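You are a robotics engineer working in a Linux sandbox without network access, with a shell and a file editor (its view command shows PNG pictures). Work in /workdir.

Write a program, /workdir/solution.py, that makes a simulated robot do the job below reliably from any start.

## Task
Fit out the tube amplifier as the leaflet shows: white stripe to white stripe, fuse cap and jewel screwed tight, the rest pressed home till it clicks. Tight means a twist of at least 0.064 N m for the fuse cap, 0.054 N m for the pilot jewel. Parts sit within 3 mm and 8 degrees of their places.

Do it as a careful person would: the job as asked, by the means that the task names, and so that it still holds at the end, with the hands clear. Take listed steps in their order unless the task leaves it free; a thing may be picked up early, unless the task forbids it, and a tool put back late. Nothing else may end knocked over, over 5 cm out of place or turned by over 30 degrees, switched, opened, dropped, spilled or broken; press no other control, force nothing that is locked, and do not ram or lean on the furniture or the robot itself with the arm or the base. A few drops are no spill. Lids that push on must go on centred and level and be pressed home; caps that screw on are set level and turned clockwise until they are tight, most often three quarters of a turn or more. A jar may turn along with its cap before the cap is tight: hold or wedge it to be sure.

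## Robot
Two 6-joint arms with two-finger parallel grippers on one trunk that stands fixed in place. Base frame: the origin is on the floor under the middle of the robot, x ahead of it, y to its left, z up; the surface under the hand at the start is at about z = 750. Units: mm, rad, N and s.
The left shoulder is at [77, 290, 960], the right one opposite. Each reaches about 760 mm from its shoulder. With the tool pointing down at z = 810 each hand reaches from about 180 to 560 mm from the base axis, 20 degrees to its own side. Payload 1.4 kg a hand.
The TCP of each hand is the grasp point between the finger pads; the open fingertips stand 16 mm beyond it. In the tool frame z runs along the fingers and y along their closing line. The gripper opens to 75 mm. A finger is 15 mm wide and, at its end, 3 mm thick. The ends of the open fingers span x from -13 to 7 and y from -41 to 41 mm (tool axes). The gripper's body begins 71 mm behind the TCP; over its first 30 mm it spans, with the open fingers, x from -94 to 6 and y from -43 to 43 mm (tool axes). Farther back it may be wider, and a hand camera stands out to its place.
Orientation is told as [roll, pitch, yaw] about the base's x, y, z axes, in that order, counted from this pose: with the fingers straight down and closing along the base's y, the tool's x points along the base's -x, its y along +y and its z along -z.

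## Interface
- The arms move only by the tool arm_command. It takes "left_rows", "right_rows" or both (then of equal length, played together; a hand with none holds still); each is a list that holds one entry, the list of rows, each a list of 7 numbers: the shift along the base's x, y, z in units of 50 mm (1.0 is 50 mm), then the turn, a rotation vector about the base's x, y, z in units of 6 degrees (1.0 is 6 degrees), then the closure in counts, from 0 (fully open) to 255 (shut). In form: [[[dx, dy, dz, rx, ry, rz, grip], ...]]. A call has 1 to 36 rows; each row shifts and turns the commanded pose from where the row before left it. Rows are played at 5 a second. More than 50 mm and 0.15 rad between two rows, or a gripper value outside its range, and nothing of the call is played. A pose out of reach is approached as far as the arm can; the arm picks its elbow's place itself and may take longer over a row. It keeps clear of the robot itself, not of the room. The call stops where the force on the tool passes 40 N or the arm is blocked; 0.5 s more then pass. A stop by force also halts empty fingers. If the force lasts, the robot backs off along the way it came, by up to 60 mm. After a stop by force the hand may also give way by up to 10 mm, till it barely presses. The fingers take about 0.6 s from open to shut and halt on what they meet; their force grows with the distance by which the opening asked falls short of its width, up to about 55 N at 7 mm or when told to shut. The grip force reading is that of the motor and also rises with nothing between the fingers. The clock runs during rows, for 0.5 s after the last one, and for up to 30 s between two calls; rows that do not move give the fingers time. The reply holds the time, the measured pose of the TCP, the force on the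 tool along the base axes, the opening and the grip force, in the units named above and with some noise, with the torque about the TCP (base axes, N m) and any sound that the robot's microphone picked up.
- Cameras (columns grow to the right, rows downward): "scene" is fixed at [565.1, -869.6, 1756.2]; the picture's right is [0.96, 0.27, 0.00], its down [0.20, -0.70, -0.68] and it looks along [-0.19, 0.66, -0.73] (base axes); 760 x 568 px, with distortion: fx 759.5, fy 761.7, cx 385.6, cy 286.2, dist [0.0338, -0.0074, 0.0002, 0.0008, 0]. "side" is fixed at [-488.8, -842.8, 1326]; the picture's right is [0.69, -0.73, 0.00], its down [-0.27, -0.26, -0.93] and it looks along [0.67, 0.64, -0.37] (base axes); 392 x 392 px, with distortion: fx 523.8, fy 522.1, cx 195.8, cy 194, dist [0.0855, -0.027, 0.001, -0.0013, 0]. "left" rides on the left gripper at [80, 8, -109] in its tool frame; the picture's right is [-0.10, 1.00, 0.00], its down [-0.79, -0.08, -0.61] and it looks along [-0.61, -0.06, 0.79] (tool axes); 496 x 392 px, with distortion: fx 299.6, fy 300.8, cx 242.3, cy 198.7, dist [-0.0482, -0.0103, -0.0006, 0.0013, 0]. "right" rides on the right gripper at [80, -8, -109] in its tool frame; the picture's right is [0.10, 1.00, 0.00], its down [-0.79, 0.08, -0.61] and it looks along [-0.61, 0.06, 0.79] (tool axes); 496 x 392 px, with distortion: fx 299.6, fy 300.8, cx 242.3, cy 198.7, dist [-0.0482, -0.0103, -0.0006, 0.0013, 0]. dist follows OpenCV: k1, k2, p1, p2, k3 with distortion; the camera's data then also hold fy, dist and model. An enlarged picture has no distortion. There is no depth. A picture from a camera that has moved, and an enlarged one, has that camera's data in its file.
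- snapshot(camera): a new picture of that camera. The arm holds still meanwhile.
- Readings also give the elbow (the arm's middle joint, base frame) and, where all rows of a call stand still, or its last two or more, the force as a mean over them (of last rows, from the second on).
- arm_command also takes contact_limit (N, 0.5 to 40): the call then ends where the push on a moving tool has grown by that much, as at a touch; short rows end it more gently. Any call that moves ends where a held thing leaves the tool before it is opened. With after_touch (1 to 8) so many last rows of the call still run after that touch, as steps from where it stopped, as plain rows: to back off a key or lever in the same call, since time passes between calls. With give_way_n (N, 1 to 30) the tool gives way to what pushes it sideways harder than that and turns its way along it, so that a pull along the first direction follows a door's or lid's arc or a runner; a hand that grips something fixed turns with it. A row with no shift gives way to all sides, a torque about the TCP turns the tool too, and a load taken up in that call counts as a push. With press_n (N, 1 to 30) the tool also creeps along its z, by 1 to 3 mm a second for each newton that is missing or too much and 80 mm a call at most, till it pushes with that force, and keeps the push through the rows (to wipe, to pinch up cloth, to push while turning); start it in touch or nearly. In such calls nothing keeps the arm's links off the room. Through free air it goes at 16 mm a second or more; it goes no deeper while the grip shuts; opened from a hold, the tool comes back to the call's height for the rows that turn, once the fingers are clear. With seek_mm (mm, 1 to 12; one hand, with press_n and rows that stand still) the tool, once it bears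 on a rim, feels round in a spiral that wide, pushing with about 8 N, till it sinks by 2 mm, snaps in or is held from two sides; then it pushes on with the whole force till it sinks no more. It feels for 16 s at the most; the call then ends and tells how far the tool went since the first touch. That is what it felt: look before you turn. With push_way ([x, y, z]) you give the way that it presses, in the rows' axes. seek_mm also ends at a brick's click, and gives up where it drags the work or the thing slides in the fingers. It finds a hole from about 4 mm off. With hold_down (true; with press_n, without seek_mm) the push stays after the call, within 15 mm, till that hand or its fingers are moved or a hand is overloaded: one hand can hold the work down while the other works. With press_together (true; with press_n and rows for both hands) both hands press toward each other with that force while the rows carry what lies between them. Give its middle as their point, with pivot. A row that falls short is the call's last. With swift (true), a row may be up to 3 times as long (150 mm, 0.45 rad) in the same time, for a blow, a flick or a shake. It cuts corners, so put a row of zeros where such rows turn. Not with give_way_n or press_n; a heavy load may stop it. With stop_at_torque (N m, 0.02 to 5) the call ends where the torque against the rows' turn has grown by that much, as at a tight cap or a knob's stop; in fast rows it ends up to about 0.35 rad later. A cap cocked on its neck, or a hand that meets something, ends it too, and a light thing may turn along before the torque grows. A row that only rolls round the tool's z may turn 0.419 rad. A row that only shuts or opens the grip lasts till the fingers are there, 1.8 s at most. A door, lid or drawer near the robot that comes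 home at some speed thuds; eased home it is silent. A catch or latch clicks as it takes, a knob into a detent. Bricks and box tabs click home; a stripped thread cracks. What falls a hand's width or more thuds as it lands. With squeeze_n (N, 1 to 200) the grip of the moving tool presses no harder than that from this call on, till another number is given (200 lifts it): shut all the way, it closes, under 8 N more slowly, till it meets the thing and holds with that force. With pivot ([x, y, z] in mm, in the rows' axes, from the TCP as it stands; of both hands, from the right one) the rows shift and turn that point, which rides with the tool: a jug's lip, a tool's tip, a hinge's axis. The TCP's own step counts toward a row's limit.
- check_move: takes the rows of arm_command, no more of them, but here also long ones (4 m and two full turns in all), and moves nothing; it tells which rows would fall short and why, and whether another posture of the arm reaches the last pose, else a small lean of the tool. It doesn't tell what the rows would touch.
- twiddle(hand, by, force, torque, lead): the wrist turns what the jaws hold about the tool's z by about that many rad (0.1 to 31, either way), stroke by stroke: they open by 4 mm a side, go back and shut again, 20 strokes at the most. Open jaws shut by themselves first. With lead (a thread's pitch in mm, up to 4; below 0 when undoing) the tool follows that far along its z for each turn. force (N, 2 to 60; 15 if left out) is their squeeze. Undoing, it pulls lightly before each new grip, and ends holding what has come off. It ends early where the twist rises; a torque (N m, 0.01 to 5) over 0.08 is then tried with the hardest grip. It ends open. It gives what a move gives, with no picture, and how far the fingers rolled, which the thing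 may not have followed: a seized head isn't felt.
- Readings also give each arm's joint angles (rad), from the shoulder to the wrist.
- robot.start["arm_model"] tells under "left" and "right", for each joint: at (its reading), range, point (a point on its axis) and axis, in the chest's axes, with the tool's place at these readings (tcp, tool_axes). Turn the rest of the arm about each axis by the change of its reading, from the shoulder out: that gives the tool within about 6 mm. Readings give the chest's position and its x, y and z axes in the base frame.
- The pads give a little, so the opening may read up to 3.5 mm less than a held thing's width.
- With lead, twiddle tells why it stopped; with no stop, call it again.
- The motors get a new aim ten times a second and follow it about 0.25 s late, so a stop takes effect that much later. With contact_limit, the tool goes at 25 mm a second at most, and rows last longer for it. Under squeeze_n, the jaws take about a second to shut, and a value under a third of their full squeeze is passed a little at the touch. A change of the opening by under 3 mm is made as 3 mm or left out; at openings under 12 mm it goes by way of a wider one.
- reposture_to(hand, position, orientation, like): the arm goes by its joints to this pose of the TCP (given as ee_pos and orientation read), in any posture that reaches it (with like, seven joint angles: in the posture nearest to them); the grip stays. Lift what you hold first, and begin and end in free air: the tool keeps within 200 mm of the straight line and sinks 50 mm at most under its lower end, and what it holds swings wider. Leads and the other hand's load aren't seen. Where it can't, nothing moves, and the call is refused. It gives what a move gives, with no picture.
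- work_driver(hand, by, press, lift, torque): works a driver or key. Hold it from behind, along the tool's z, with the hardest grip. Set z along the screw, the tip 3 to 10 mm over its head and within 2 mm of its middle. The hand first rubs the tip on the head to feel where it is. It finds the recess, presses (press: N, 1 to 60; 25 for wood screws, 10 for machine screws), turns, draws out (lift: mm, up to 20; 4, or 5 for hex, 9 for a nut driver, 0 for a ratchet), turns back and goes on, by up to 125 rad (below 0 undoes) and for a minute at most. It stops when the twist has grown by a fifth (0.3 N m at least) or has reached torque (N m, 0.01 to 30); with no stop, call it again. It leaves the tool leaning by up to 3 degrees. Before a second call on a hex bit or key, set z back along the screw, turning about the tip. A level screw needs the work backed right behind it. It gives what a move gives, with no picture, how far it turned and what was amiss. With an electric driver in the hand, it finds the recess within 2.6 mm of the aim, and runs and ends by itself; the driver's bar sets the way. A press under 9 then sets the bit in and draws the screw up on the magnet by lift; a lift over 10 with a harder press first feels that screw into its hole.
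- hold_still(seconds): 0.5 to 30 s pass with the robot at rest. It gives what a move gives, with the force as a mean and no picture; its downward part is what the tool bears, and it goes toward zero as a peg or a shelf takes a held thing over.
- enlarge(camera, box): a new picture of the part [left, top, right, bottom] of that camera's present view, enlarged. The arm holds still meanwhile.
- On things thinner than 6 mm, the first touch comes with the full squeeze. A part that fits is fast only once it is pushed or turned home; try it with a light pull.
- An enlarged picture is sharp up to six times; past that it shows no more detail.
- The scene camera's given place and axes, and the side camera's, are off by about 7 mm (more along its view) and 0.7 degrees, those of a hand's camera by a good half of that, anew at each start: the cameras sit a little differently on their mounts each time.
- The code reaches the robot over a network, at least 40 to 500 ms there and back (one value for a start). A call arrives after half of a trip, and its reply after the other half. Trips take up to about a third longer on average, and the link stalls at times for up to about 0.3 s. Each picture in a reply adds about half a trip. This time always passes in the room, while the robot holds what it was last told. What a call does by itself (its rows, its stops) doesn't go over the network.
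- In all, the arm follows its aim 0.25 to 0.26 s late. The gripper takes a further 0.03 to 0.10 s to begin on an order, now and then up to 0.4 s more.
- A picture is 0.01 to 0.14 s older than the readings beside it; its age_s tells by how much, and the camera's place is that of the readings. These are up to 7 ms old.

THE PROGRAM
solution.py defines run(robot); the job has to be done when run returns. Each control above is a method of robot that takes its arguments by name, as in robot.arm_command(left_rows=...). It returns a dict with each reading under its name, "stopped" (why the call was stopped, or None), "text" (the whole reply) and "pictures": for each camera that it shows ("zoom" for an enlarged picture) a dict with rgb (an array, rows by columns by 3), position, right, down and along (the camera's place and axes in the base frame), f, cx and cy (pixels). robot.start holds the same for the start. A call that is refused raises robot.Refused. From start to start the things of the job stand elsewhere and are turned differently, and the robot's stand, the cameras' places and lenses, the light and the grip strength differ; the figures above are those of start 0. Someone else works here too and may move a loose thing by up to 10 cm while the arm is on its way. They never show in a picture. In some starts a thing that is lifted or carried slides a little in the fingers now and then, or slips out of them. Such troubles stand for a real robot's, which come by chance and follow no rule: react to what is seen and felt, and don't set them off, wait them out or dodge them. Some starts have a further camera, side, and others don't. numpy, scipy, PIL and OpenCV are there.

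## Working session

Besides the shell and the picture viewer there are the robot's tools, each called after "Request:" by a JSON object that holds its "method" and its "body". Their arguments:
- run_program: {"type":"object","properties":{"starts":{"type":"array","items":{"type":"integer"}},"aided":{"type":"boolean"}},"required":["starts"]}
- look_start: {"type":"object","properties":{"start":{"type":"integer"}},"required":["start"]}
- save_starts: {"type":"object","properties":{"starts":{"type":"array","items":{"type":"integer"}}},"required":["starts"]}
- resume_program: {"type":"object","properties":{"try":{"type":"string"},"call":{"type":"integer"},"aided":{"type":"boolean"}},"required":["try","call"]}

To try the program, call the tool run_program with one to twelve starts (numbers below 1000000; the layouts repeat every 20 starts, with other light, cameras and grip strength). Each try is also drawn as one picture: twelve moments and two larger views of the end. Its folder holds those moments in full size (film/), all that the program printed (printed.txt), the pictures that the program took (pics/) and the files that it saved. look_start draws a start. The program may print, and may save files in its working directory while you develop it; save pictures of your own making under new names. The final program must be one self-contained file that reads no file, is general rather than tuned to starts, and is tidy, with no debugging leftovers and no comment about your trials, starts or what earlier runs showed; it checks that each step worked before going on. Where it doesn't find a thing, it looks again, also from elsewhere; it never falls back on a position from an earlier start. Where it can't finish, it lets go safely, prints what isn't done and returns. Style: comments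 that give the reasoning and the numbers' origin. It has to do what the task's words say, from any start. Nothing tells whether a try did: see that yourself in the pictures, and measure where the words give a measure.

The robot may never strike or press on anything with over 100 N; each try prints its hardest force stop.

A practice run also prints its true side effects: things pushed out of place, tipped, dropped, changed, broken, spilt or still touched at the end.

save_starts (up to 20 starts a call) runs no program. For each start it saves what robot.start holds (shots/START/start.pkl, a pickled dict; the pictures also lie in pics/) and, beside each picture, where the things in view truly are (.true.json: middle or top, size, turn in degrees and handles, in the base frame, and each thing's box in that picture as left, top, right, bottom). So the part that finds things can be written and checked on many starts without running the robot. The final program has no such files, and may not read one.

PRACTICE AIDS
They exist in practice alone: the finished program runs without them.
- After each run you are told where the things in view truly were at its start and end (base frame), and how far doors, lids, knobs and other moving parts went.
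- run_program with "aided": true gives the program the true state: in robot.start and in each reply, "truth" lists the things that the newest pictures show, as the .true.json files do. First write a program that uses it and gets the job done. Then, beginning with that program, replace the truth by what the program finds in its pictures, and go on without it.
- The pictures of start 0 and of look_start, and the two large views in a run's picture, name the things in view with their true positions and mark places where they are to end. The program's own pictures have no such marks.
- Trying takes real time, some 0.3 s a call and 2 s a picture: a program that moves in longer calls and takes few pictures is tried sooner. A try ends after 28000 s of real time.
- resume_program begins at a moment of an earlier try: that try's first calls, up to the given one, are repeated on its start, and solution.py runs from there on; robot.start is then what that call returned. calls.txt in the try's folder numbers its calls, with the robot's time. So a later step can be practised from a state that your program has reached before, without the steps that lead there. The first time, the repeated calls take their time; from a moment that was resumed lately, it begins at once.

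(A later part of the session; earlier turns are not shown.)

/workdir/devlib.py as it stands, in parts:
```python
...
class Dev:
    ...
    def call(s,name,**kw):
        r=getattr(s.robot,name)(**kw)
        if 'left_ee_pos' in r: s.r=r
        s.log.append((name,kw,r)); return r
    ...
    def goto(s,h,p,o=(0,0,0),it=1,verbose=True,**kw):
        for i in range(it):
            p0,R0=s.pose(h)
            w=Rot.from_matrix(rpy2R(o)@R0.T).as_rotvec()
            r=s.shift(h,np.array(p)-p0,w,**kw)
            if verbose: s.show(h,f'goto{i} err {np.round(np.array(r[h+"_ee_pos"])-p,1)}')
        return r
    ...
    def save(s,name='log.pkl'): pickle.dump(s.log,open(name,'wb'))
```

```bash
cd /workdir; cut -c1-260 runs/004_start10/printed.txt | head -120; ls runs/004_start10 runs/004_start10/pics | head -40
```

```text
/workdir/runs/004_start10
goto0 err [-1.2 -0.7  2. ] t 1.8 [328.8, 329.3, 1002.0] [0.003, -0.003, -0.002] F [-2.2, -0.8, 0.3] T [-0.01, 0.06, 0.06] op 74.9 0.1 
time_s: 1.8
left_ee_pos: [328.8, 329.3, 1002.0]
left_orientation: [0.003, -0.003, -0.002]
left_force: [-2.2, -0.8, 0.3]
left_wrist_torque: [-0.01, 0.06, 0.06]
left_opening: 74.9
left_gripper_force: 0.1
left_joint angles: [-0.091, 0.159, 0.0, 1.566, 1.412, 1.574, -0.093]
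left_elbow: [121.1, 305.8, 1220.9]
right_ee_pos: [294.6, -156.5, 1002.5]
right_orientation: [0.007, -0.002, 0.0]
right_force: [0.2, 0.4, 0.0]
right_wrist_torque: [0.0, -0.02, 0.01]
right_opening: 74.9
right_gripper_force: 0.0
right_joint angles: [0.473, 0.157, 0.0, 1.567, 1.414, 1.566, 0.473]
right_elbow: [115.0, -272.0, 1221.0]
left joints allow a turn about the tool's z of: [2.094, -2.269]
chest position: [-0.1, 0.0, 960.1]
chest axes: [[1.0, 0.0, 0.0], [0.0, 1.0, 0.0], [0.0, 0.0, 1.0]]
dict_keys(['stopped', 'text', 'time_s', 'left_ee_pos', 'left_orientation', 'left_force', 'left_wrist_torque', 'left_opening', 'left_gripper_force', 'left_joint angles', 'left_elbow', 'right_ee_pos', 'right_orientation', 'right_force', 'right_wrist_torque', 'ri
goto0 err [-1.3  0.4  1.5] t 3.5 [398.7, -99.6, 931.5] [0.003, -0.004, 0.002] F [-6.2, -2.7, -1.9] T [0.02, 0.0, -0.02] op 74.9 0.2 
goto1 err [ 0.6 -0.4  0.8] t 4.7 [400.6, -100.4, 930.8] [0.002, 0.0, -0.004] F [-5.5, -2.8, -2.7] T [0.01, -0.07, 0.01] op 74.9 0.0 
goto2 err [ 0.3  0.9 -0.1] t 5.9 [400.3, -99.1, 929.9] [0.001, 0.0, 0.0] F [-1.6, -2.0, 0.5] T [-0.01, -0.05, 0.01] op 74.9 0.0 
0.8407204151153564
goto0 err [  2.8 -11.8  -2.7] t 8.3 [422.8, -31.8, 927.3] [0.019, -0.03, 0.002] F [-6.4, -4.9, -3.0] T [0.15, -0.17, 0.04] op 74.9 0.0 
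goto1 err [  1.1 -10.8  -3.5] t 9.4 [421.1, -30.8, 926.5] [0.016, -0.024, 0.002] F [2.6, 2.1, 1.5] T [0.09, -0.1, -0.01] op 74.9 0.1 
goto2 err [ -0.1 -10.1  -4.4] t 10.6 [419.9, -30.1, 925.6] [0.014, -0.023, 0.002] F [1.7, 1.3, -0.7] T [0.1, -0.13, 0.05] op 74.9 0.1 
0.6902406215667725
goto0 err [-5.6 -2.  -2. ] t 13.6 [394.4, -299.0, 928.0] [-0.016, 0.028, 0.0] F [4.9, 1.2, 0.9] T [0.06, 0.01, -0.07] op 74.9 0.1 
goto1 err [-2.4 -0.7 -0.6] t 14.7 [397.6, -297.7, 929.4] [-0.007, 0.016, 0.0] F [-1.7, 0.7, -0.9] T [-0.03, 0.04, -0.04] op 74.9 0.0 
goto2 err [ 1.1 -1.   1.1] t 15.8 [401.1, -298.0, 931.1] [0.0, -0.005, -0.002] F [0.8, 0.0, 0.4] T [-0.02, 0.02, -0.01] op 74.9 0.0 
0.6711423397064209
goto0 err [ 1.5 -2.2  2.6] t 18.8 [381.5, -62.2, 882.6] [0.011, -0.018, -0.002] F [-4.8, -4.0, -0.9] T [0.03, -0.05, 0.05] op 74.9 0.0 
goto1 err [ 0.  -0.7  0.3] t 20.0 [380.0, -60.7, 880.3] [0.0, 0.003, 0.004] F [-3.3, -2.5, -0.3] T [0.01, -0.06, 0.0] op 74.9 0.1 
goto2 err [0.3 0.5 0.2] t 21.1 [380.3, -59.5, 880.2] [0.0, 0.003, 0.004] F [-2.1, -2.0, -0.6] T [0.03, -0.04, 0.01] op 74.9 0.0 
0.6598939895629883
taken
dict_keys(['stopped', 'text', 'taken', 'pictures'])
2.95 times; it has an f, cx and cy of its own
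{'position': array([300. , -67.1, 989.7]), 'right': array([-1.004e-01,  9.950e-01,  5.000e-04]), 'down': array([0.7891, 0.0793, 0.609 ]), 'along': array([ 0.6059,  0.0616, -0.7931]), 'f': 884.0, 'cx': 232.8, 'cy': 413.5, 'age_s': 0.073, 'rgb': (388, 496, 3)}
+x .5 t 23.6 [381.2, -59.3, 880.3] [0.0, 0.003, 0.004] F [-3.5, -3.3, -1.2] T [0.02, -0.02, 0.02] op 74.9 0.1 
+x .5 t 24.7 [381.2, -58.9, 880.4] [0.0, 0.003, 0.002] F [-1.9, -1.4, -0.3] T [-0.02, -0.02, 0.03] op 74.9 0.1 
+x .5 t 25.9 [382.1, -58.5, 880.4] [0.0, 0.003, 0.002] F [-2.2, -1.9, -0.9] T [0.03, 0.0, -0.02] op 74.9 0.1 
+x .5 t 27.1 [382.1, -58.4, 880.4] [0.0, 0.002, 0.002] F [-2.2, -1.2, 0.2] T [0.0, -0.04, -0.02] op 74.9 0.1 
+x .5 t 28.3 [382.7, -57.6, 880.9] [-0.003, 0.002, 0.001] F [-6.7, -5.2, -0.9] T [0.06, -0.02, 0.05] op 74.9 0.1 
+x .5 t 29.5 [383.3, -57.5, 881.1] [-0.002, 0.0, 0.0] F [-0.8, -0.5, -0.2] T [0.01, 0.01, 0.02] op 74.9 0.1 
+x .5 t 30.6 [383.6, -57.4, 880.5] [-0.003, 0.002, 0.0] F [-1.9, -2.0, -0.5] T [0.02, -0.01, 0.0] op 74.9 0.0 
+x .5 t 31.8 [383.6, -57.4, 880.6] [-0.003, 0.002, 0.0] F [-1.7, -1.0, -0.4] T [0.0, 0.02, 0.06] op 74.9 0.1 
-x 1 t 33.0 [383.7, -57.4, 880.6] [-0.003, 0.002, 0.0] F [-1.7, -1.0, 0.0] T [0.02, 0.0, 0.02] op 74.9 0.0 
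-x 1 t 34.1 [383.5, -57.1, 880.7] [-0.003, 0.002, 0.0] F [-0.9, 0.1, 0.4] T [0.02, 0.04, 0.05] op 74.9 0.1 
-x 1 t 35.2 [382.6, -57.9, 879.9] [-0.005, 0.004, 0.0] F [0.8, 0.8, 0.4] T [0.03, 0.0, 0.03] op 74.9 0.0 
-x 1 t 36.4 [381.7, -57.8, 879.3] [-0.005, 0.007, 0.0] F [0.9, 1.1, 0.5] T [0.0, -0.01, 0.01] op 74.9 0.1 
-x 1 t 37.5 [380.2, -57.9, 878.1] [-0.009, 0.01, 0.0] F [1.9, 1.1, -0.2] T [0.06, 0.06, 0.0] op 74.9 0.0 
-x 1 t 38.8 [378.2, -58.3, 876.4] [-0.01, 0.012, 0.0] F [3.0, 2.4, 0.0] T [-0.03, 0.05, 0.01] op 74.9 0.1 
-x 1 t 39.9 [376.7, -58.2, 876.5] [-0.01, 0.014, 0.0] F [-2.9, -3.3, -0.4] T [0.01, 0.01, 0.07] op 74.9 0.0 
-x 1 t 41.1 [376.3, -58.1, 876.8] [-0.011, 0.012, 0.0] F [2.7, 0.9, 0.2] T [0.0, 0.06, 0.05] op 74.9 0.0 
+y 1 t 42.2 [376.0, -58.2, 876.8] [-0.01, 0.014, 0.0] F [0.5, 0.0, 0.0] T [0.0, 0.04, 0.02] op 74.9 0.1 
+y 1 t 43.3 [375.6, -56.7, 877.1] [-0.011, 0.012, 0.002] F [-0.7, -0.5, -0.8] T [0.01, 0.04, 0.0] op 74.9 0.0 
+y 1 t 44.4 [375.3, -56.2, 877.2] [-0.009, 0.012, 0.002] F [-0.7, -0.4, -0.2] T [0.03, -0.02, 0.0] op 74.9 0.1 
+y 1 t 45.6 [375.4, -54.4, 878.2] [-0.007, 0.009, 0.002] F [-1.1, -1.6, -0.2] T [0.06, 0.0, 0.0] op 74.9 0.1 
+y 1 t 46.7 [375.5, -54.3, 878.3] [-0.007, 0.009, 0.002] F [-1.3, -1.8, -1.0] T [0.03, 0.01, 0.02] op 74.9 0.1 
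+y 1 t 47.9 [375.9, -52.3, 879.3] [-0.005, 0.005, 0.002] F [-0.8, -1.5, -0.1] T [0.02, 0.02, 0.05] op 74.9 0.2 
+y 1 t 49.0 [375.0, -51.1, 880.2] [-0.003, 0.003, 0.002] F [-1.4, -1.8, -0.2] T [0.04, 0.01, 0.01] op 74.9 0.1 
+y 1 t 50.2 [376.2, -50.2, 880.4] [-0.003, 0.003, 0.002] F [-5.9, -5.3, -0.8] T [0.0, -0.05, 0.02] op 74.9 0.0 
-y 1 t 51.3 [377.2, -50.5, 880.6] [-0.002, 0.0, 0.002] F [3.4, 1.9, 0.3] T [0.03, 0.02, 0.01] op 74.9 0.0 
-y 1 t 52.5 [376.0, -51.2, 879.4] [-0.005, 0.005, 0.002] F [0.8, 0.9, -0.1] T [0.01, -0.02, -0.03] op 74.9 0.1 
-y 1 t 53.6 [375.9, -51.5, 879.3] [-0.005, 0.005, 0.0] F [1.3, 0.1, 0.8] T [-0.01, 0.01, 0.02] op 74.9 0.1 
-y 1 t 54.7 [375.8, -52.8, 878.2] [-0.007, 0.009, 0.0] F [1.0, 0.5, 0.8] T [0.03, 0.03, -0.01] op 74.9 0.0 
-y 1 t 55.9 [376.3, -53.3, 878.4] [-0.007, 0.007, 0.0] F [4.3, 2.5, 1.1] T [-0.03, 0.04, -0.02] op 74.9 0.0 
-y 1 t 57.0 [374.7, -54.2, 877.0] [-0.009, 0.01, 0.0] F [1.7, 0.7, 0.2] T [0.0, 0.02, 0.01] op 74.9 0.1 
-y 1 t 58.1 [374.7, -54.2, 877.0] [-0.009, 0.012, 0.0] F [1.9, 1.8, 0.9] T [0.0, 0.03, -0.04] op 74.9 0.1 
-y 1 t 59.3 [374.4, -55.6, 877.0] [-0.011, 0.012, 0.002] F [2.6, 3.2, 0.4] T [0.01, 0.05, -0.03] op 74.9 0.1 
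+z 1 t 60.5 [374.2, -55.9, 876.7] [-0.011, 0.012, 0.0] F [0.9, 0.5, -0.9] T [0.02, 0.0, -0.01] op 74.9 0.0 
+z 1 t 61.6 [374.2, -56.0, 876.7] [-0.011, 0.012, 0.0] F [1.3, 1.4, -0.4] T [0.01, -0.01, -0.02] op 74.9 0.0 
+z 1 t 62.7 [374.1, -56.2, 877.4] [-0.011, 0.012, 0.0] F [-0.3, 0.0, -0.9] T [-0.01, 0.02, -0.01] op 74.9 0.1 
+z 1 t 63.9 [374.0, -56.0, 878.6] [-0.01, 0.014, 0.0] F [-0.5, -0.2, -1.4] T [0.03, 0.0, 0.0] op 74.9 0.0 
+z 1 t 65.0 [374.0, -56.6, 879.4] [-0.01, 0.012, 0.002] F [0.3, 0.1, -0.7] T [0.05, -0.03, -0.03] op 74.9 0.1 
+z 1 t 66.2 [373.8, -56.9, 880.7] [-0.011, 0.014, 0.002] F [-0.2, -0.7, -1.3] T [0.05, -0.03, -0.04] op 74.9 0.0 
+z 1 t 67.4 [373.9, -56.9, 880.7] [-0.011, 0.014, 0.002] F [-0.3, 0.6, -0.9] T [0.06, -0.02, -0.03] op 74.9 0.0 
+z 1 t 68.6 [374.4, -56.7, 882.7] [-0.011, 0.012, 0.002] F [0.4, 1.1, 0.0] T [0.05, -0.03, 0.01] op 74.9 0.0 
+pitch .01 t 69.7 [375.1, -57.1, 885.5] [-0.01, 0.014, 0.002] F [-2.2, -0.8, -0.9] T [0.03, -0.01, -0.03] op 74.9 0.1 
+pitch .01 t 70.9 [374.9, -56.1, 887.9] [-0.007, 0.016, 0.004] F [1.5, 0.4, 0.5] T [-0.03, -0.01, 0.01] op 74.9 0.1 
+pitch .01 t 72.0 [375.2, -57.3, 887.6] [-0.004, 0.026, 0.002] F [-2.8, -1.4, 0.3] T [0.03, -0.04, -0.02] op 74.9 0.1 
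+pitch .01 t 73.2 [375.5, -57.0, 887.5] [-0.007, 0.037, 0.0] F [-2.7, -0.6, -0.2] T [-0.02, -0.04, -0.01] op 74.9 0.1 
+pitch .01 t 74.4 [375.8, -56.4, 887.3] [-0.004, 0.047, 0.0] F [-3.2, -2.3, 0.0] T [0.01, -0.02, -0.04] op 74.9 0.1 
+pitch .01 t 75.5 [376.6, -55.6, 888.2] [-0.007, 0.056, 0.0] F [4.5, 2.5, 0.2] T [-0.02, -0.02, -0.04] op 74.9 0.0 
+pitch .01 t 76.7 [376.4, -56.3, 888.2] [-0.004, 0.064, 0.0] F [3.9, 3.0, -0.2] T [-0.04, -0.01, -0.02] op 74.9 0.0 
+pitch .01 t 77.8 [376.0, -56.7, 887.7] [-0.011, 0.079, -0.002] F [-4.0, -2.1, -1.3] T [0.04, -0.02, -0.04] op 74.9 0.1 
runs/004_start10:
calls.txt
film
film.png
log.pkl
pics
printed.txt
solution.py

runs/004_start10/pics:
000_left.json
000_left.png
000_right.json
000_right.png
000_scene.json
000_scene.png
000_side.json
000_side.png
006_right.json
006_right.png
010_right.json
010_right.png
015_right.json
015_right.png
020_right.json
020_right.png
022_zoom.json
022_zoom.png
```

```bash
cd /workdir; python3 -c "
import pickle,cv2,numpy as np
L=pickle.load(open('runs/004_start10/log.pkl','rb'))
for n,k,r in L[:22]:
    if n=='arm_command': print(r['right_ee_pos'],r['right_joint angles'], [l for l in r['text'].split('\n') if not l.startswith(('left_','right_','time','chest'))], list(r['pictures']))
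    else: print(n, r.get('taken'), list(r))
ims=[cv2.resize(cv2.imread(f'runs/004_start10/pics/{s}.png'),(744,588),interpolation=cv2.INTER_CUBIC) for s in ('006_right','010_right','020_right','022_zoom')]
cv2.imwrite('tmp/a.png',np.vstack([np.hstack(ims[0:2]),np.hstack(ims[2:4])]))
"
```

```text
[294.6, -156.5, 1002.5] [0.473, 0.157, 0.0, 1.567, 1.414, 1.566, 0.473] ["left joints allow a turn about the tool's z of: [2.094, -2.269]"] []
[398.7, -99.6, 931.5] [0.482, 0.644, 0.0, 1.164, 1.33, 1.569, 0.48] ["right joints allow a turn about the tool's z of: [1.571, -2.618]"] []
[400.6, -100.4, 930.8] [0.478, 0.654, 0.0, 1.15, 1.335, 1.569, 0.482] ["right joints allow a turn about the tool's z of: [1.571, -2.618]"] []
[400.3, -99.1, 929.9] [0.482, 0.656, 0.0, 1.15, 1.333, 1.569, 0.482] ["right joints allow a turn about the tool's z of: [1.571, -2.618]"] []
snapshot  ['stopped', 'text', 'taken', 'pictures']
[422.8, -31.8, 927.3] [0.583, 0.932, 0.0, 0.675, 1.501, 1.571, 0.581] ['right hand out of reach, approached as far as the arm can: row 3 (row 3: joint 4 at its end (1 is at the shoulder); short by 17.0 mm and 0.0 rad)', "right joints allow a turn about the tool's z of: [1.396, 0.0]"] []
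[421.1, -30.8, 926.5] [0.586, 0.932, 0.0, 0.679, 1.501, 1.571, 0.585] ['right hand out of reach, approached as far as the arm can: row 1 (row 1: joint 4 at its end (1 is at the shoulder); short by 11.0 mm and 0.035 rad)', "right joints allow a turn about the tool's z of: [1.396, 0.0]"] []
[419.9, -30.1, 925.6] [0.59, 0.932, 0.0, 0.682, 1.501, 1.571, 0.588] ['right hand out of reach, approached as far as the arm can: row 1 (row 1: joint 4 at its end (1 is at the shoulder); short by 10.0 mm and 0.035 rad)', "right joints allow a turn about the tool's z of: [1.396, 0.0]"] []
snapshot  ['stopped', 'text', 'taken', 'pictures']
[394.4, -299.0, 928.0] [0.009, 0.45, 0.0, 1.482, 1.237, 1.587, 0.009] ["right joints allow a turn about the tool's z of: [2.094, -2.094]"] []
[397.6, -297.7, 929.4] [0.009, 0.449, 0.0, 1.477, 1.23, 1.578, 0.009] ["right joints allow a turn about the tool's z of: [2.094, -2.094]"] []
[401.1, -298.0, 931.1] [0.005, 0.443, 0.0, 1.475, 1.218, 1.571, 0.007] ["right joints allow a turn about the tool's z of: [2.094, -2.094]"] []
snapshot  ['stopped', 'text', 'taken', 'pictures']
[381.5, -62.2, 882.6] [0.576, 0.663, 0.0, 1.325, 1.133, 1.571, 0.578] ["right joints allow a turn about the tool's z of: [1.396, -2.793]"] []
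[380.0, -60.7, 880.3] [0.581, 0.689, 0.0, 1.293, 1.161, 1.569, 0.578] ["right joints allow a turn about the tool's z of: [1.396, -2.793]"] []
[380.3, -59.5, 880.2] [0.583, 0.693, 0.0, 1.286, 1.164, 1.569, 0.579] ["right joints allow a turn about the tool's z of: [1.396, -2.793]"] []
snapshot  ['stopped', 'text', 'taken', 'pictures']
enlarge None ['stopped', 'text', '2.95 times; it has an f, cx and cy of its own', 'pictures']
[381.2, -59.3, 880.3] [0.583, 0.698, 0.0, 1.279, 1.168, 1.569, 0.579] ["right joints allow a turn about the tool's z of: [1.396, -2.793]"] []
[381.2, -58.9, 880.4] [0.583, 0.696, 0.0, 1.279, 1.166, 1.569, 0.581] ["right joints allow a turn about the tool's z of: [1.396, -2.793]"] []
[382.1, -58.5, 880.4] [0.583, 0.702, 0.0, 1.272, 1.169, 1.569, 0.581] ["right joints allow a turn about the tool's z of: [1.396, -2.793]"] []
[382.1, -58.4, 880.4] [0.583, 0.702, 0.0, 1.272, 1.169, 1.569, 0.581] ["right joints allow a turn about the tool's z of: [1.396, -2.793]"] []
```

View /workdir/tmp/a.png

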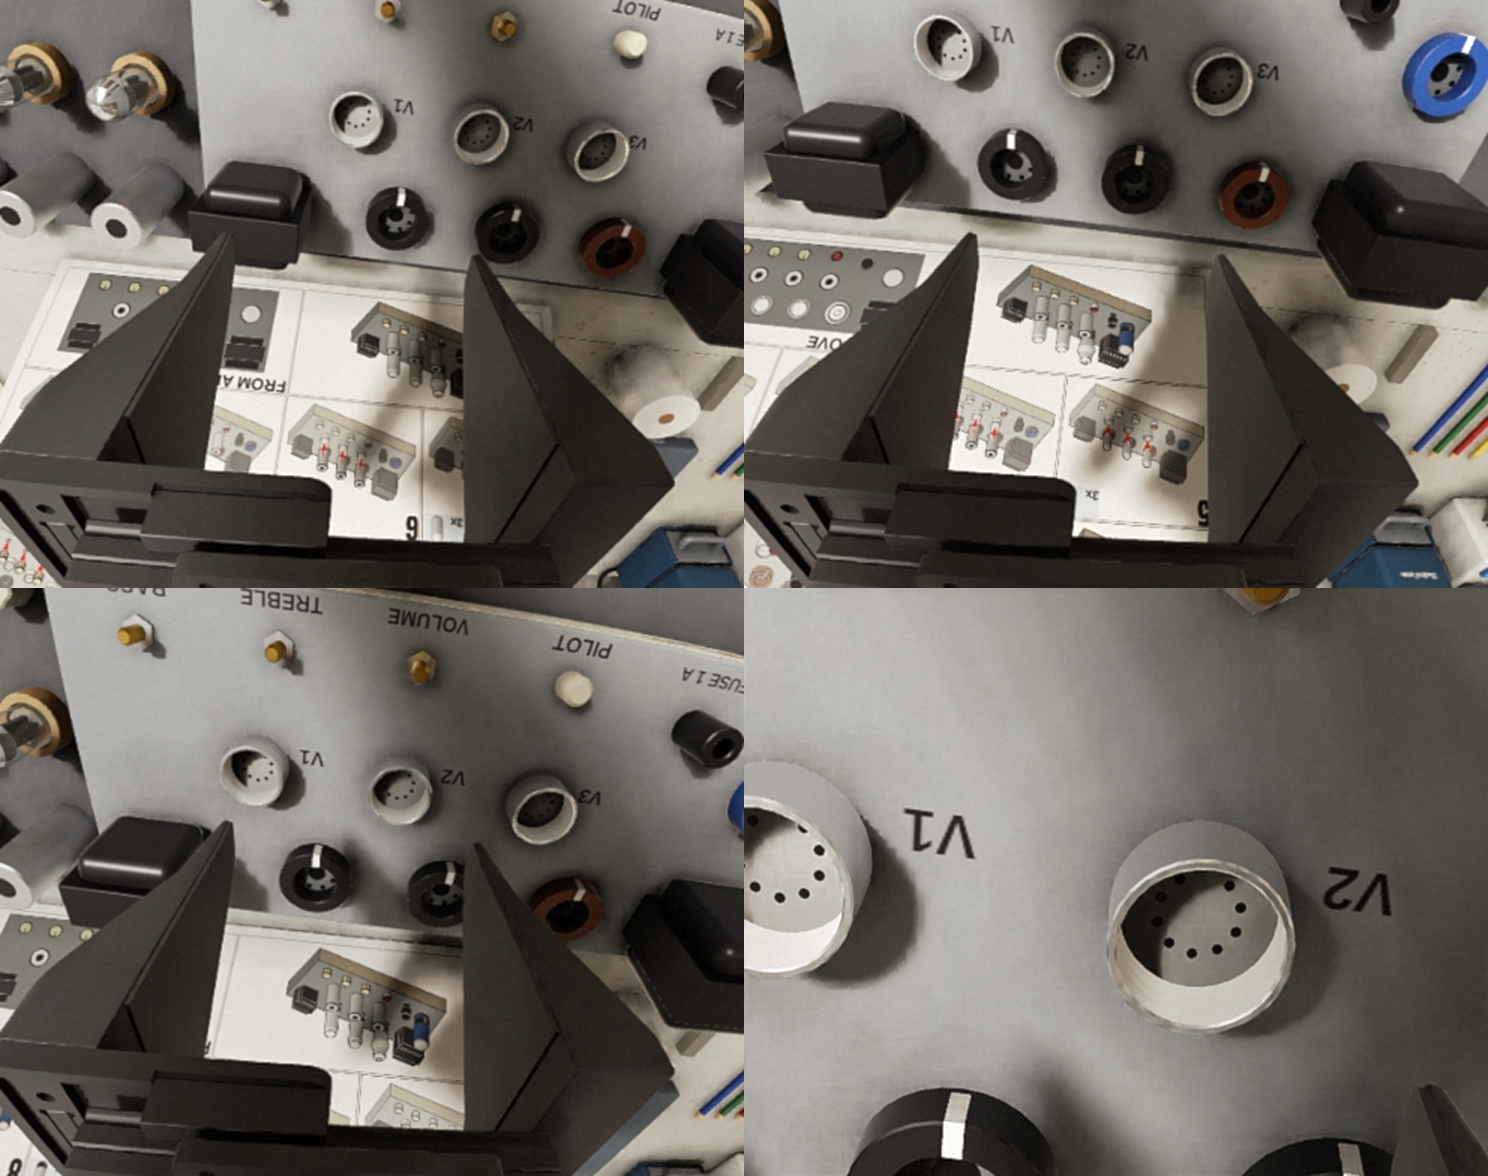

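```bash
cd /workdir; cat > kin.py <<'EOF'
import numpy as np, pickle
from scipy.spatial.transform import Rotation as Rot
from scipy.optimize import least_squares
st=pickle.load(open('/workdir/shots/0/start.pkl','rb'))
R0=np.diag([-1.,1,-1])
def fk(h,q,model=None):
    m=(model or st['arm_model'])[h]
    R=np.eye(3);t=np.zeros(3)
    for j in range(7):
        a=np.array(m['axis'][j]);
        if not a.any(): continue
        a=a/np.linalg.norm(a);p=np.array(m['point'][j])
        Rj=Rot.from_rotvec(a*(q[j]-m['at'][j])).as_matrix()
        t=t+R@(p-Rj@p);R=R@Rj
    return R@np.array(m['tcp'])+t+[0,0,960], R@np.array(m['tool_axes']).T
def ik(h,p,R,q0=None):
    q0=np.array(q0 if q0 is not None else st['arm_model'][h]['at'])
    idx=[0,1,3,4,5,6]
    def f(x):
        q=q0.copy();q[idx]=x
        pp,RR=fk(h,q)
        return np.r_[pp-p,200*Rot.from_matrix(RR@R.T).as_rotvec()]
    s=least_squares(f,q0[idx]);q=q0.copy();q[idx]=s.x
    return q,np.linalg.norm(s.fun)
def ori(o): return Rot.from_euler('xyz',o).as_matrix()@R0
if __name__=='__main__':
    np.set_printoptions(precision=3,suppress=True,linewidth=150)
    print(fk('right',[0.583, 0.932, 0.0, 0.675, 1.501, 1.571, 0.581]))
    for h,p in (('left',[455,-75,880]),('left',[455,-20,880]),('left',[455,40,890]),('left',[455,-75,850]),('left',[455,-75,920]),('right',[400,30,900]),('right',[400,30,940]),('right',[345,-30,830]),('left',[455,319,930])):
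        for yaw in (0,-0.5,-0.8,-1.57,0.8,1.57):
            q,e=ik(h,np.array(p,float),ori([0,0,yaw]))
            print(h,p,yaw,q,round(e,1))
EOF
python3 kin.py
```

```text
(array([422.601, -31.998, 927.126]), array([[-1.   , -0.002,  0.028],
       [-0.002,  1.   ,  0.018],
       [-0.028,  0.018, -0.999]]))
left [455, -75, 880] 0 [0.704 1.267 0.    0.24  1.476 1.566 0.724] 41.9
left [455, -75, 880] -0.5 [0.739 1.267 0.    0.24  1.451 1.569 0.248] 48.5
left [455, -75, 880] -0.8 [ 0.763  1.266  0.     0.24   1.448  1.571 -0.039] 49.4
left [455, -75, 880] -1.57 [ 0.817  1.267  0.     0.24   1.48   1.575 -0.773] 40.9
left [455, -75, 880] 0.8 [0.677 1.265 0.    0.24  1.552 1.567 1.493] 22.4
left [455, -75, 880] 1.57 [0.697 1.257 0.    0.24  1.634 1.57  2.269] 2.8
left [455, -20, 880] 0 [0.628 1.259 0.    0.24  1.565 1.568 0.637] 20.7
left [455, -20, 880] -0.5 [0.666 1.259 0.    0.24  1.544 1.57  0.169] 26.2
left [455, -20, 880] -0.8 [ 0.691  1.259  0.     0.24   1.543  1.571 -0.111] 26.5
left [455, -20, 880] -1.57 [ 0.746  1.259  0.     0.24   1.58   1.573 -0.833] 16.7
left [455, -20, 880] 0.8 [0.595 1.256 0.    0.24  1.637 1.57  1.397] 2.2
left [455, -20, 880] 1.57 [0.61  0.917 0.    0.894 1.33  1.571 2.18 ] 0.0
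left [455, 40, 890] 0 [0.534 1.235 0.    0.24  1.66  1.571 0.535] 1.9
left [455, 40, 890] -0.5 [0.575 1.235 0.    0.24  1.644 1.571 0.075] 6.1
left [455, 40, 890] -0.8 [ 0.601  1.235  0.     0.24   1.646  1.571 -0.2  ] 5.6
left [455, 40, 890] -1.57 [ 0.656  1.053  0.     0.601  1.488  1.571 -0.914] 0.0
left [455, 40, 890] 0.8 [0.492 0.927 0.    0.837 1.378 1.571 1.292] 0.0
left [455, 40, 890] 1.57 [0.5   0.745 0.    1.159 1.237 1.571 2.07 ] 0.0
left [455, -75, 850] 0 [0.705 1.323 0.    0.24  1.44  1.568 0.722] 36.7
left [455, -75, 850] -0.5 [0.739 1.322 0.    0.24  1.415 1.57  0.247] 43.2
left [455, -75, 850] -0.8 [ 0.763  1.322  0.     0.24   1.412  1.571 -0.039] 44.0
left [455, -75, 850] -1.57 [ 0.817  1.323  0.     0.24   1.444  1.574 -0.771] 35.6
left [455, -75, 850] 0.8 [0.678 1.322 0.    0.24  1.515 1.568 1.49 ] 17.1
left [455, -75, 850] 1.57 [0.697 1.191 0.    0.491 1.46  1.571 2.267] 0.0
left [455, -75, 920] 0 [0.703 1.194 0.    0.24  1.517 1.564 0.728] 50.6
left [455, -75, 920] -0.5 [0.739 1.194 0.    0.24  1.492 1.568 0.249] 57.2
left [455, -75, 920] -0.8 [ 0.763  1.194  0.     0.24   1.488  1.571 -0.039] 58.1
left [455, -75, 920] -1.57 [ 0.818  1.194  0.     0.24   1.521  1.578 -0.777] 49.6
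left [455, -75, 920] 0.8 [0.676 1.191 0.    0.24  1.594 1.564 1.498] 31.1
left [455, -75, 920] 1.57 [0.697 1.181 0.    0.24  1.676 1.569 2.273] 11.7
right [400, 30, 900] 0 [0.71  1.214 0.    0.24  1.681 1.571 0.711] 1.7
right [400, 30, 900] -0.5 [0.684 0.975 0.    0.709 1.458 1.571 1.184] 0.0
right [400, 30, 900] -0.8 [0.678 0.883 0.    0.878 1.381 1.571 1.478] 0.0
right [400, 30, 900] -1.57 [0.699 0.714 0.    1.174 1.254 1.571 2.269] 0.0
right [400, 30, 900] 0.8 [ 0.773  1.216  0.     0.24   1.653  1.571 -0.027] 9.0
right [400, 30, 900] 1.57 [ 0.833  1.214  0.     0.24   1.683  1.571 -0.737] 1.1
right [400, 30, 940] 0 [0.709 1.135 0.    0.24  1.722 1.568 0.714] 12.2
right [400, 30, 940] -0.5 [0.684 1.13  0.    0.24  1.767 1.571 1.185] 1.1
right [400, 30, 940] -0.8 [0.678 0.929 0.    0.633 1.58  1.571 1.478] 0.0
right [400, 30, 940] -1.57 [0.699 0.714 0.    1.014 1.413 1.571 2.269] 0.0
right [400, 30, 940] 0.8 [ 0.773  1.137  0.     0.24   1.694  1.571 -0.027] 19.6
right [400, 30, 940] 1.57 [ 0.834  1.135  0.     0.24   1.725  1.573 -0.741] 11.6
right [345, -30, 830] 0 [0.687 0.702 0.    1.479 0.96  1.571 0.687] 0.0
right [345, -30, 830] -0.5 [0.656 0.639 0.    1.587 0.916 1.571 1.156] 0.0
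right [345, -30, 830] -0.8 [0.647 0.594 0.    1.661 0.886 1.571 1.447] 0.0
right [345, -30, 830] -1.57 [0.67  0.487 0.    1.834 0.821 1.571 2.24 ] 0.0
right [345, -30, 830] 0.8 [ 0.763  0.744  0.     1.407  0.991  1.571 -0.037] 0.0
right [345, -30, 830] 1.57 [ 0.834  0.696  0.     1.49   0.956  1.571 -0.736] 0.0
left [455, 319, 930] 0 [-0.043  0.686  0.     1.1    1.355  1.571 -0.043] 0.0
left [455, 319, 930] -0.5 [ 0.005  0.658  0.     1.147  1.336  1.571 -0.495] 0.0
left [455, 319, 930] -0.8 [ 0.03   0.621  0.     1.207  1.313  1.571 -0.77 ] 0.0
left [455, 319, 930] -1.57 [ 0.063  0.491  0.     1.409  1.242  1.571 -1.507] 0.0
left [455, 319, 930] 0.8 [-0.118  0.634  0.     1.185  1.322  1.571  0.682] 0.0
left [455, 319, 930] 1.57 [-0.158  0.509  0.     1.382  1.251  1.571  1.412] 0.0
```

```bash
cd /workdir; cat > exp.py <<'EOF'
def run(robot):
    d=Dev(robot)
    def shots(h,tiles=True):
        d.call('hold_still',seconds=0.5)
        d.call('snapshot',camera=h)
        if tiles:
            for b in ([0,0,248,196],[124,0,372,196],[248,0,496,196]):
                d.call('enlarge',camera=h,box=b)
    d.goto('left',[300,330,1000])
    for p,o in (([330,-297,920],[0,0,0]),([410,-297,900],[0,0,0]),([340,-297,900],[0,-0.35,0]),([330,-190,910],[0,0,0]),([340,-90,900],[0,0,0]),([400,-90,900],[0,0,0]),([400,-40,900],[0,-0.3,0]),([340,0,900],[0,-0.3,0.5]),([330,-120,900],[0,-0.4,0])):
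        d.goto('right',p,o); shots('right')
    d.goto('right',[280,-330,1000])
    for p,o in (([330,257,940],[0,0,0]),([410,257,940],[0,0,0]),([360,257,930],[0,-0.35,0]),([330,170,930],[0,0,0]),([340,90,910],[0,0,0]),([400,70,920],[0,-0.1,0]),([400,0,900],[0,-0.35,0]),([340,0,900],[0,-0.3,-0.5]),([330,80,900],[0,-0.4,0])):
        d.goto('left',p,o); shots('left')
    d.goto('left',[280,330,1000])
    for b in ([60,300,300,500],[220,290,420,440],[350,270,550,420],[480,250,680,400]):
        d.call('enlarge',camera='scene',box=b)
    d.call('snapshot',camera='scene')
    d.save()
EOF
cat devlib.py exp.py > solution.py
```

```text
(no output)
```

Request:
{"method": "run_program", "body": {"starts": [10]}}

```text
start 10: the program ran to its end; ended at 113 s after 116 calls; force stops 0; side effects: none; picture: runs/005_start10/film.png
truly, at the start (base frame, mm): mains fuse middle [388.0, 195.0, 776.0], turned -90.0 degrees; fuse cap middle [328.0, 195.0, 770.0], turned -90.0 degrees; pilot jewel middle [328.0, 257.0, 770.0], turned -90.0 degrees; amplifier knob middle [328.0, -235.0, 768.0], turned -90.0 degrees; amplifier knob middle [328.0, -297.0, 768.0], turned -90.0 degrees; amplifier knob middle [328.0, -359.0, 768.0], turned -90.0 degrees; preamp tube middle [392.0, -235.0, 788.0], turned -90.0 degrees; preamp tube middle [392.0, -297.0, 788.0], turned -90.0 degrees; preamp tube middle [392.0, -359.0, 788.0], turned -90.0 degrees; tube shield middle [456.0, -235.0, 791.0], turned -90.0 degrees; tube shield middle [456.0, -297.0, 791.0], turned -90.0 degrees; tube shield middle [456.0, -359.0, 791.0], turned -90.0 degrees; rectifier tube middle [454.0, 195.0, 810.0], turned -90.0 degrees; power tube middle [454.0, 257.0, 806.0], turned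 -90.0 degrees; power tube middle [454.0, 319.0, 806.0], turned -90.0 degrees; filter can middle [388.0, 319.0, 800.0], turned -90.0 degrees
truly, at the end (base frame, mm): mains fuse middle [388.0, 195.0, 776.0], turned -90.0 degrees; fuse cap middle [328.0, 195.0, 770.0], turned -90.0 degrees; pilot jewel middle [328.0, 257.0, 770.0], turned -90.0 degrees; amplifier knob middle [328.0, -235.0, 768.0], turned -90.0 degrees; amplifier knob middle [328.0, -297.0, 768.0], turned -90.0 degrees; amplifier knob middle [328.0, -359.0, 768.0], turned -90.0 degrees; preamp tube middle [392.0, -235.0, 788.0], turned -90.0 degrees; preamp tube middle [392.0, -297.0, 788.0], turned -90.0 degrees; preamp tube middle [392.0, -359.0, 788.0], turned -90.0 degrees; tube shield middle [456.0, -235.0, 791.0], turned -90.0 degrees; tube shield middle [456.0, -297.0, 791.0], turned -90.0 degrees; tube shield middle [456.0, -359.0, 791.0], turned -90.0 degrees; rectifier tube middle [454.0, 195.0, 810.0], turned -90.0 degrees; power tube middle [454.0, 257.0, 806.0], turned -90.0 degrees; power tube middle [454.0, 319.0, 806.0], turned -90.0 degrees; filter can middle [388.0, 319.0, 800.0], turned -90.0 degrees
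.3 [408.3, -295.7, 897.7] [0.001, 0.0, -0.002] F [-5.0, -0.4, 0.0] T [-0.06, -0.1, -0.02] op 74.9 0.0 
goto0 err [ 1.4  0.  -1.1] t 14.9 [341.4, -297.0, 898.9] [0.005, -0.337, 0.0] F [3.4, 0.4, 0.2] T [0.02, 0.07, 0.04] op 74.9 0.0 
goto0 err [-2.4 -2.4  0.3] t 20.7 [327.6, -192.4, 910.3] [-0.002, -0.016, -0.004] F [-3.7, -1.9, -0.5] T [-0.02, -0.07, 0.08] op 74.9 0.1 
goto0 err [ 1.4 -0.8  1.1] t 26.2 [341.4, -90.8, 901.1] [0.005, 0.0, -0.002] F [-4.4, -3.2, -1.3] T [0.0, -0.04, 0.06] op 74.9 0.1 
goto0 err [-3.6  2.  -0.4] t 31.7 [396.4, -88.0, 899.6] [0.0, 0.005, 0.003] F [-7.0, -4.2, -1.2] T [0.03, -0.05, 0.01] op 74.9 0.1 
goto0 err [ 1.9 -1.9 -3.4] t 37.5 [401.9, -41.9, 896.6] [-0.007, -0.29, 0.0] F [6.3, 4.6, 0.3] T [-0.05, 0.07, 0.04] op 74.9 0.1 
goto0 err [ 1.3 -0.6  0.5] t 43.4 [341.3, -0.6, 900.5] [0.006, -0.3, 0.492] F [3.8, 3.6, 0.9] T [-0.01, -0.01, 0.0] op 74.9 0.1 
goto0 err [-1.9  4.2 -0.8] t 49.4 [328.1, -115.8, 899.2] [-0.009, -0.398, 0.024] F [2.0, 3.9, 2.0] T [-0.04, 0.07, 0.01] op 74.9 0.1 
goto0 err [ 0.4 -2.8  2. ] t 56.0 [280.4, -332.8, 1002.0] [-0.005, -0.016, -0.011] F [-3.1, 1.8, -3.6] T [-0.08, -0.03, -0.01] op 74.9 0.0 
goto0 err [1.2 2.  1.6] t 57.5 [331.2, 259.0, 941.6] [-0.002, -0.011, -0.002] F [-1.8, 0.1, 0.9] T [0.01, 0.02, -0.09] op 74.9 0.1 
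goto0 err [-1.1 -1.3 -2.5] t 62.9 [408.9, 255.7, 937.5] [0.0, -0.005, 0.0] F [-5.6, 0.8, -2.2] T [-0.04, -0.11, 0.09] op 74.9 0.1 
goto0 err [ 0.9  1.4 -1.2] t 68.5 [360.9, 258.4, 928.8] [-0.005, -0.326, 0.002] F [4.1, -0.6, 1.3] T [-0.03, 0.04, -0.03] op 74.9 0.1 
goto0 err [-1.1  1.5  1.7] t 74.0 [328.9, 171.5, 931.7] [0.002, -0.014, -0.002] F [-4.4, 2.4, -2.0] T [0.03, -0.1, -0.04] op 74.9 0.1 
goto0 err [ 0.7 -0.3 -0.1] t 79.7 [340.7, 89.7, 909.9] [0.0, -0.007, -0.002] F [-3.5, 3.5, -1.7] T [0.01, -0.04, -0.04] op 74.9 0.1 
goto0 err [-1.8 -2.7  1.2] t 85.1 [398.2, 67.3, 921.2] [-0.004, -0.098, 0.005] F [-6.3, 3.5, -2.0] T [-0.05, -0.05, -0.01] op 74.9 0.0 
goto0 err [ 2.3  3.2 -2.7] t 90.8 [402.3, 3.2, 897.3] [0.009, -0.338, -0.006] F [3.7, -3.4, 0.9] T [0.04, 0.09, -0.06] op 74.9 0.0 
goto0 err [ 2.4  2.3 -1.2] t 97.0 [342.4, 2.3, 898.8] [0.0, -0.304, -0.487] F [4.4, -5.0, 1.1] T [0.03, -0.02, 0.06] op 74.9 0.0 
goto0 err [-1.7 -3.3  2.8] t 103.0 [328.3, 76.7, 902.8] [0.002, -0.4, -0.019] F [2.4, -2.9, 0.6] T [0.06, 0.07, -0.05] op 74.9 0.1 
goto0 err [-3.8  0.9 -0.2] t 109.4 [276.2, 330.9, 999.8] [0.007, -0.012, 0.017] F [-4.1, -0.7, -3.9] T [0.0, -0.04, 0.06] op 74.9 0.1
```

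```bash
cd /workdir; ls runs/005_start10/pics/*png | xargs -n1 basename | tr '\n' ' '; cat > mont.py <<'EOF'
import sys,cv2,numpy as np
def mont(files,out,cols=3,w=496,label=True):
    ims=[]
    for f in files:
        im=cv2.imread(f) if isinstance(f,str) else f
        h=int(round(im.shape[0]*w/im.shape[1]))
        im=cv2.resize(im,(w,h),interpolation=cv2.INTER_CUBIC if w>im.shape[1] else cv2.INTER_AREA)
        if label and isinstance(f,str): cv2.putText(im,f.split('/')[-1][:-4],(3,14),0,0.5,(0,255,255),1)
        ims.append(im)
    H=max(i.shape[0] for i in ims)
    ims=[np.pad(i,((0,H-i.shape[0]),(0,0),(0,0))) for i in ims]
    while len(ims)%cols: ims.append(np.zeros_like(ims[0]))
    cv2.imwrite(out,np.vstack([np.hstack(ims[i:i+cols]) for i in range(0,len(ims),cols)]))
if __name__=='__main__':
    mont(sys.argv[4:],sys.argv[1],int(sys.argv[2]),int(sys.argv[3]))
EOF
python3 mont.py tmp/a.png 3 496 $(ls runs/005_start10/pics/*_right.png | tail -9); python3 mont.py tmp/b.png 3 496 $(ls runs/005_start10/pics/*_left.png | tail -9)
```

```text
000_left.png 000_right.png 000_scene.png 000_side.png 005_right.png 006_zoom.png 007_zoom.png 008_zoom.png 012_right.png 013_zoom.png 014_zoom.png 015_zoom.png 019_right.png 020_zoom.png 021_zoom.png 022_zoom.png 026_right.png 027_zoom.png 028_zoom.png 029_zoom.png 033_right.png 034_zoom.png 035_zoom.png 036_zoom.png 040_right.png 041_zoom.png 042_zoom.png 043_zoom.png 047_right.png 048_zoom.png 049_zoom.png 050_zoom.png 054_right.png 055_zoom.png 056_zoom.png 057_zoom.png 061_right.png 062_zoom.png 063_zoom.png 064_zoom.png 069_left.png 070_zoom.png 071_zoom.png 072_zoom.png 076_left.png 077_zoom.png 078_zoom.png 079_zoom.png 083_left.png 084_zoom.png 085_zoom.png 086_zoom.png 090_left.png 091_zoom.png 092_zoom.png 093_zoom.png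 097_left.png 098_zoom.png 099_zoom.png 100_zoom.png 104_left.png 105_zoom.png 106_zoom.png 107_zoom.png 111_left.png 112_zoom.png 113_zoom.png 115_zoom.png 118_left.png 119_zoom.png 121_zoom.png 122_zoom.png 125_left.png 127_zoom.png 128_zoom.png 129_zoom.png 131_zoom.png 132_zoom.png 133_zoom.png 135_zoom.png 136_scene.png 
```

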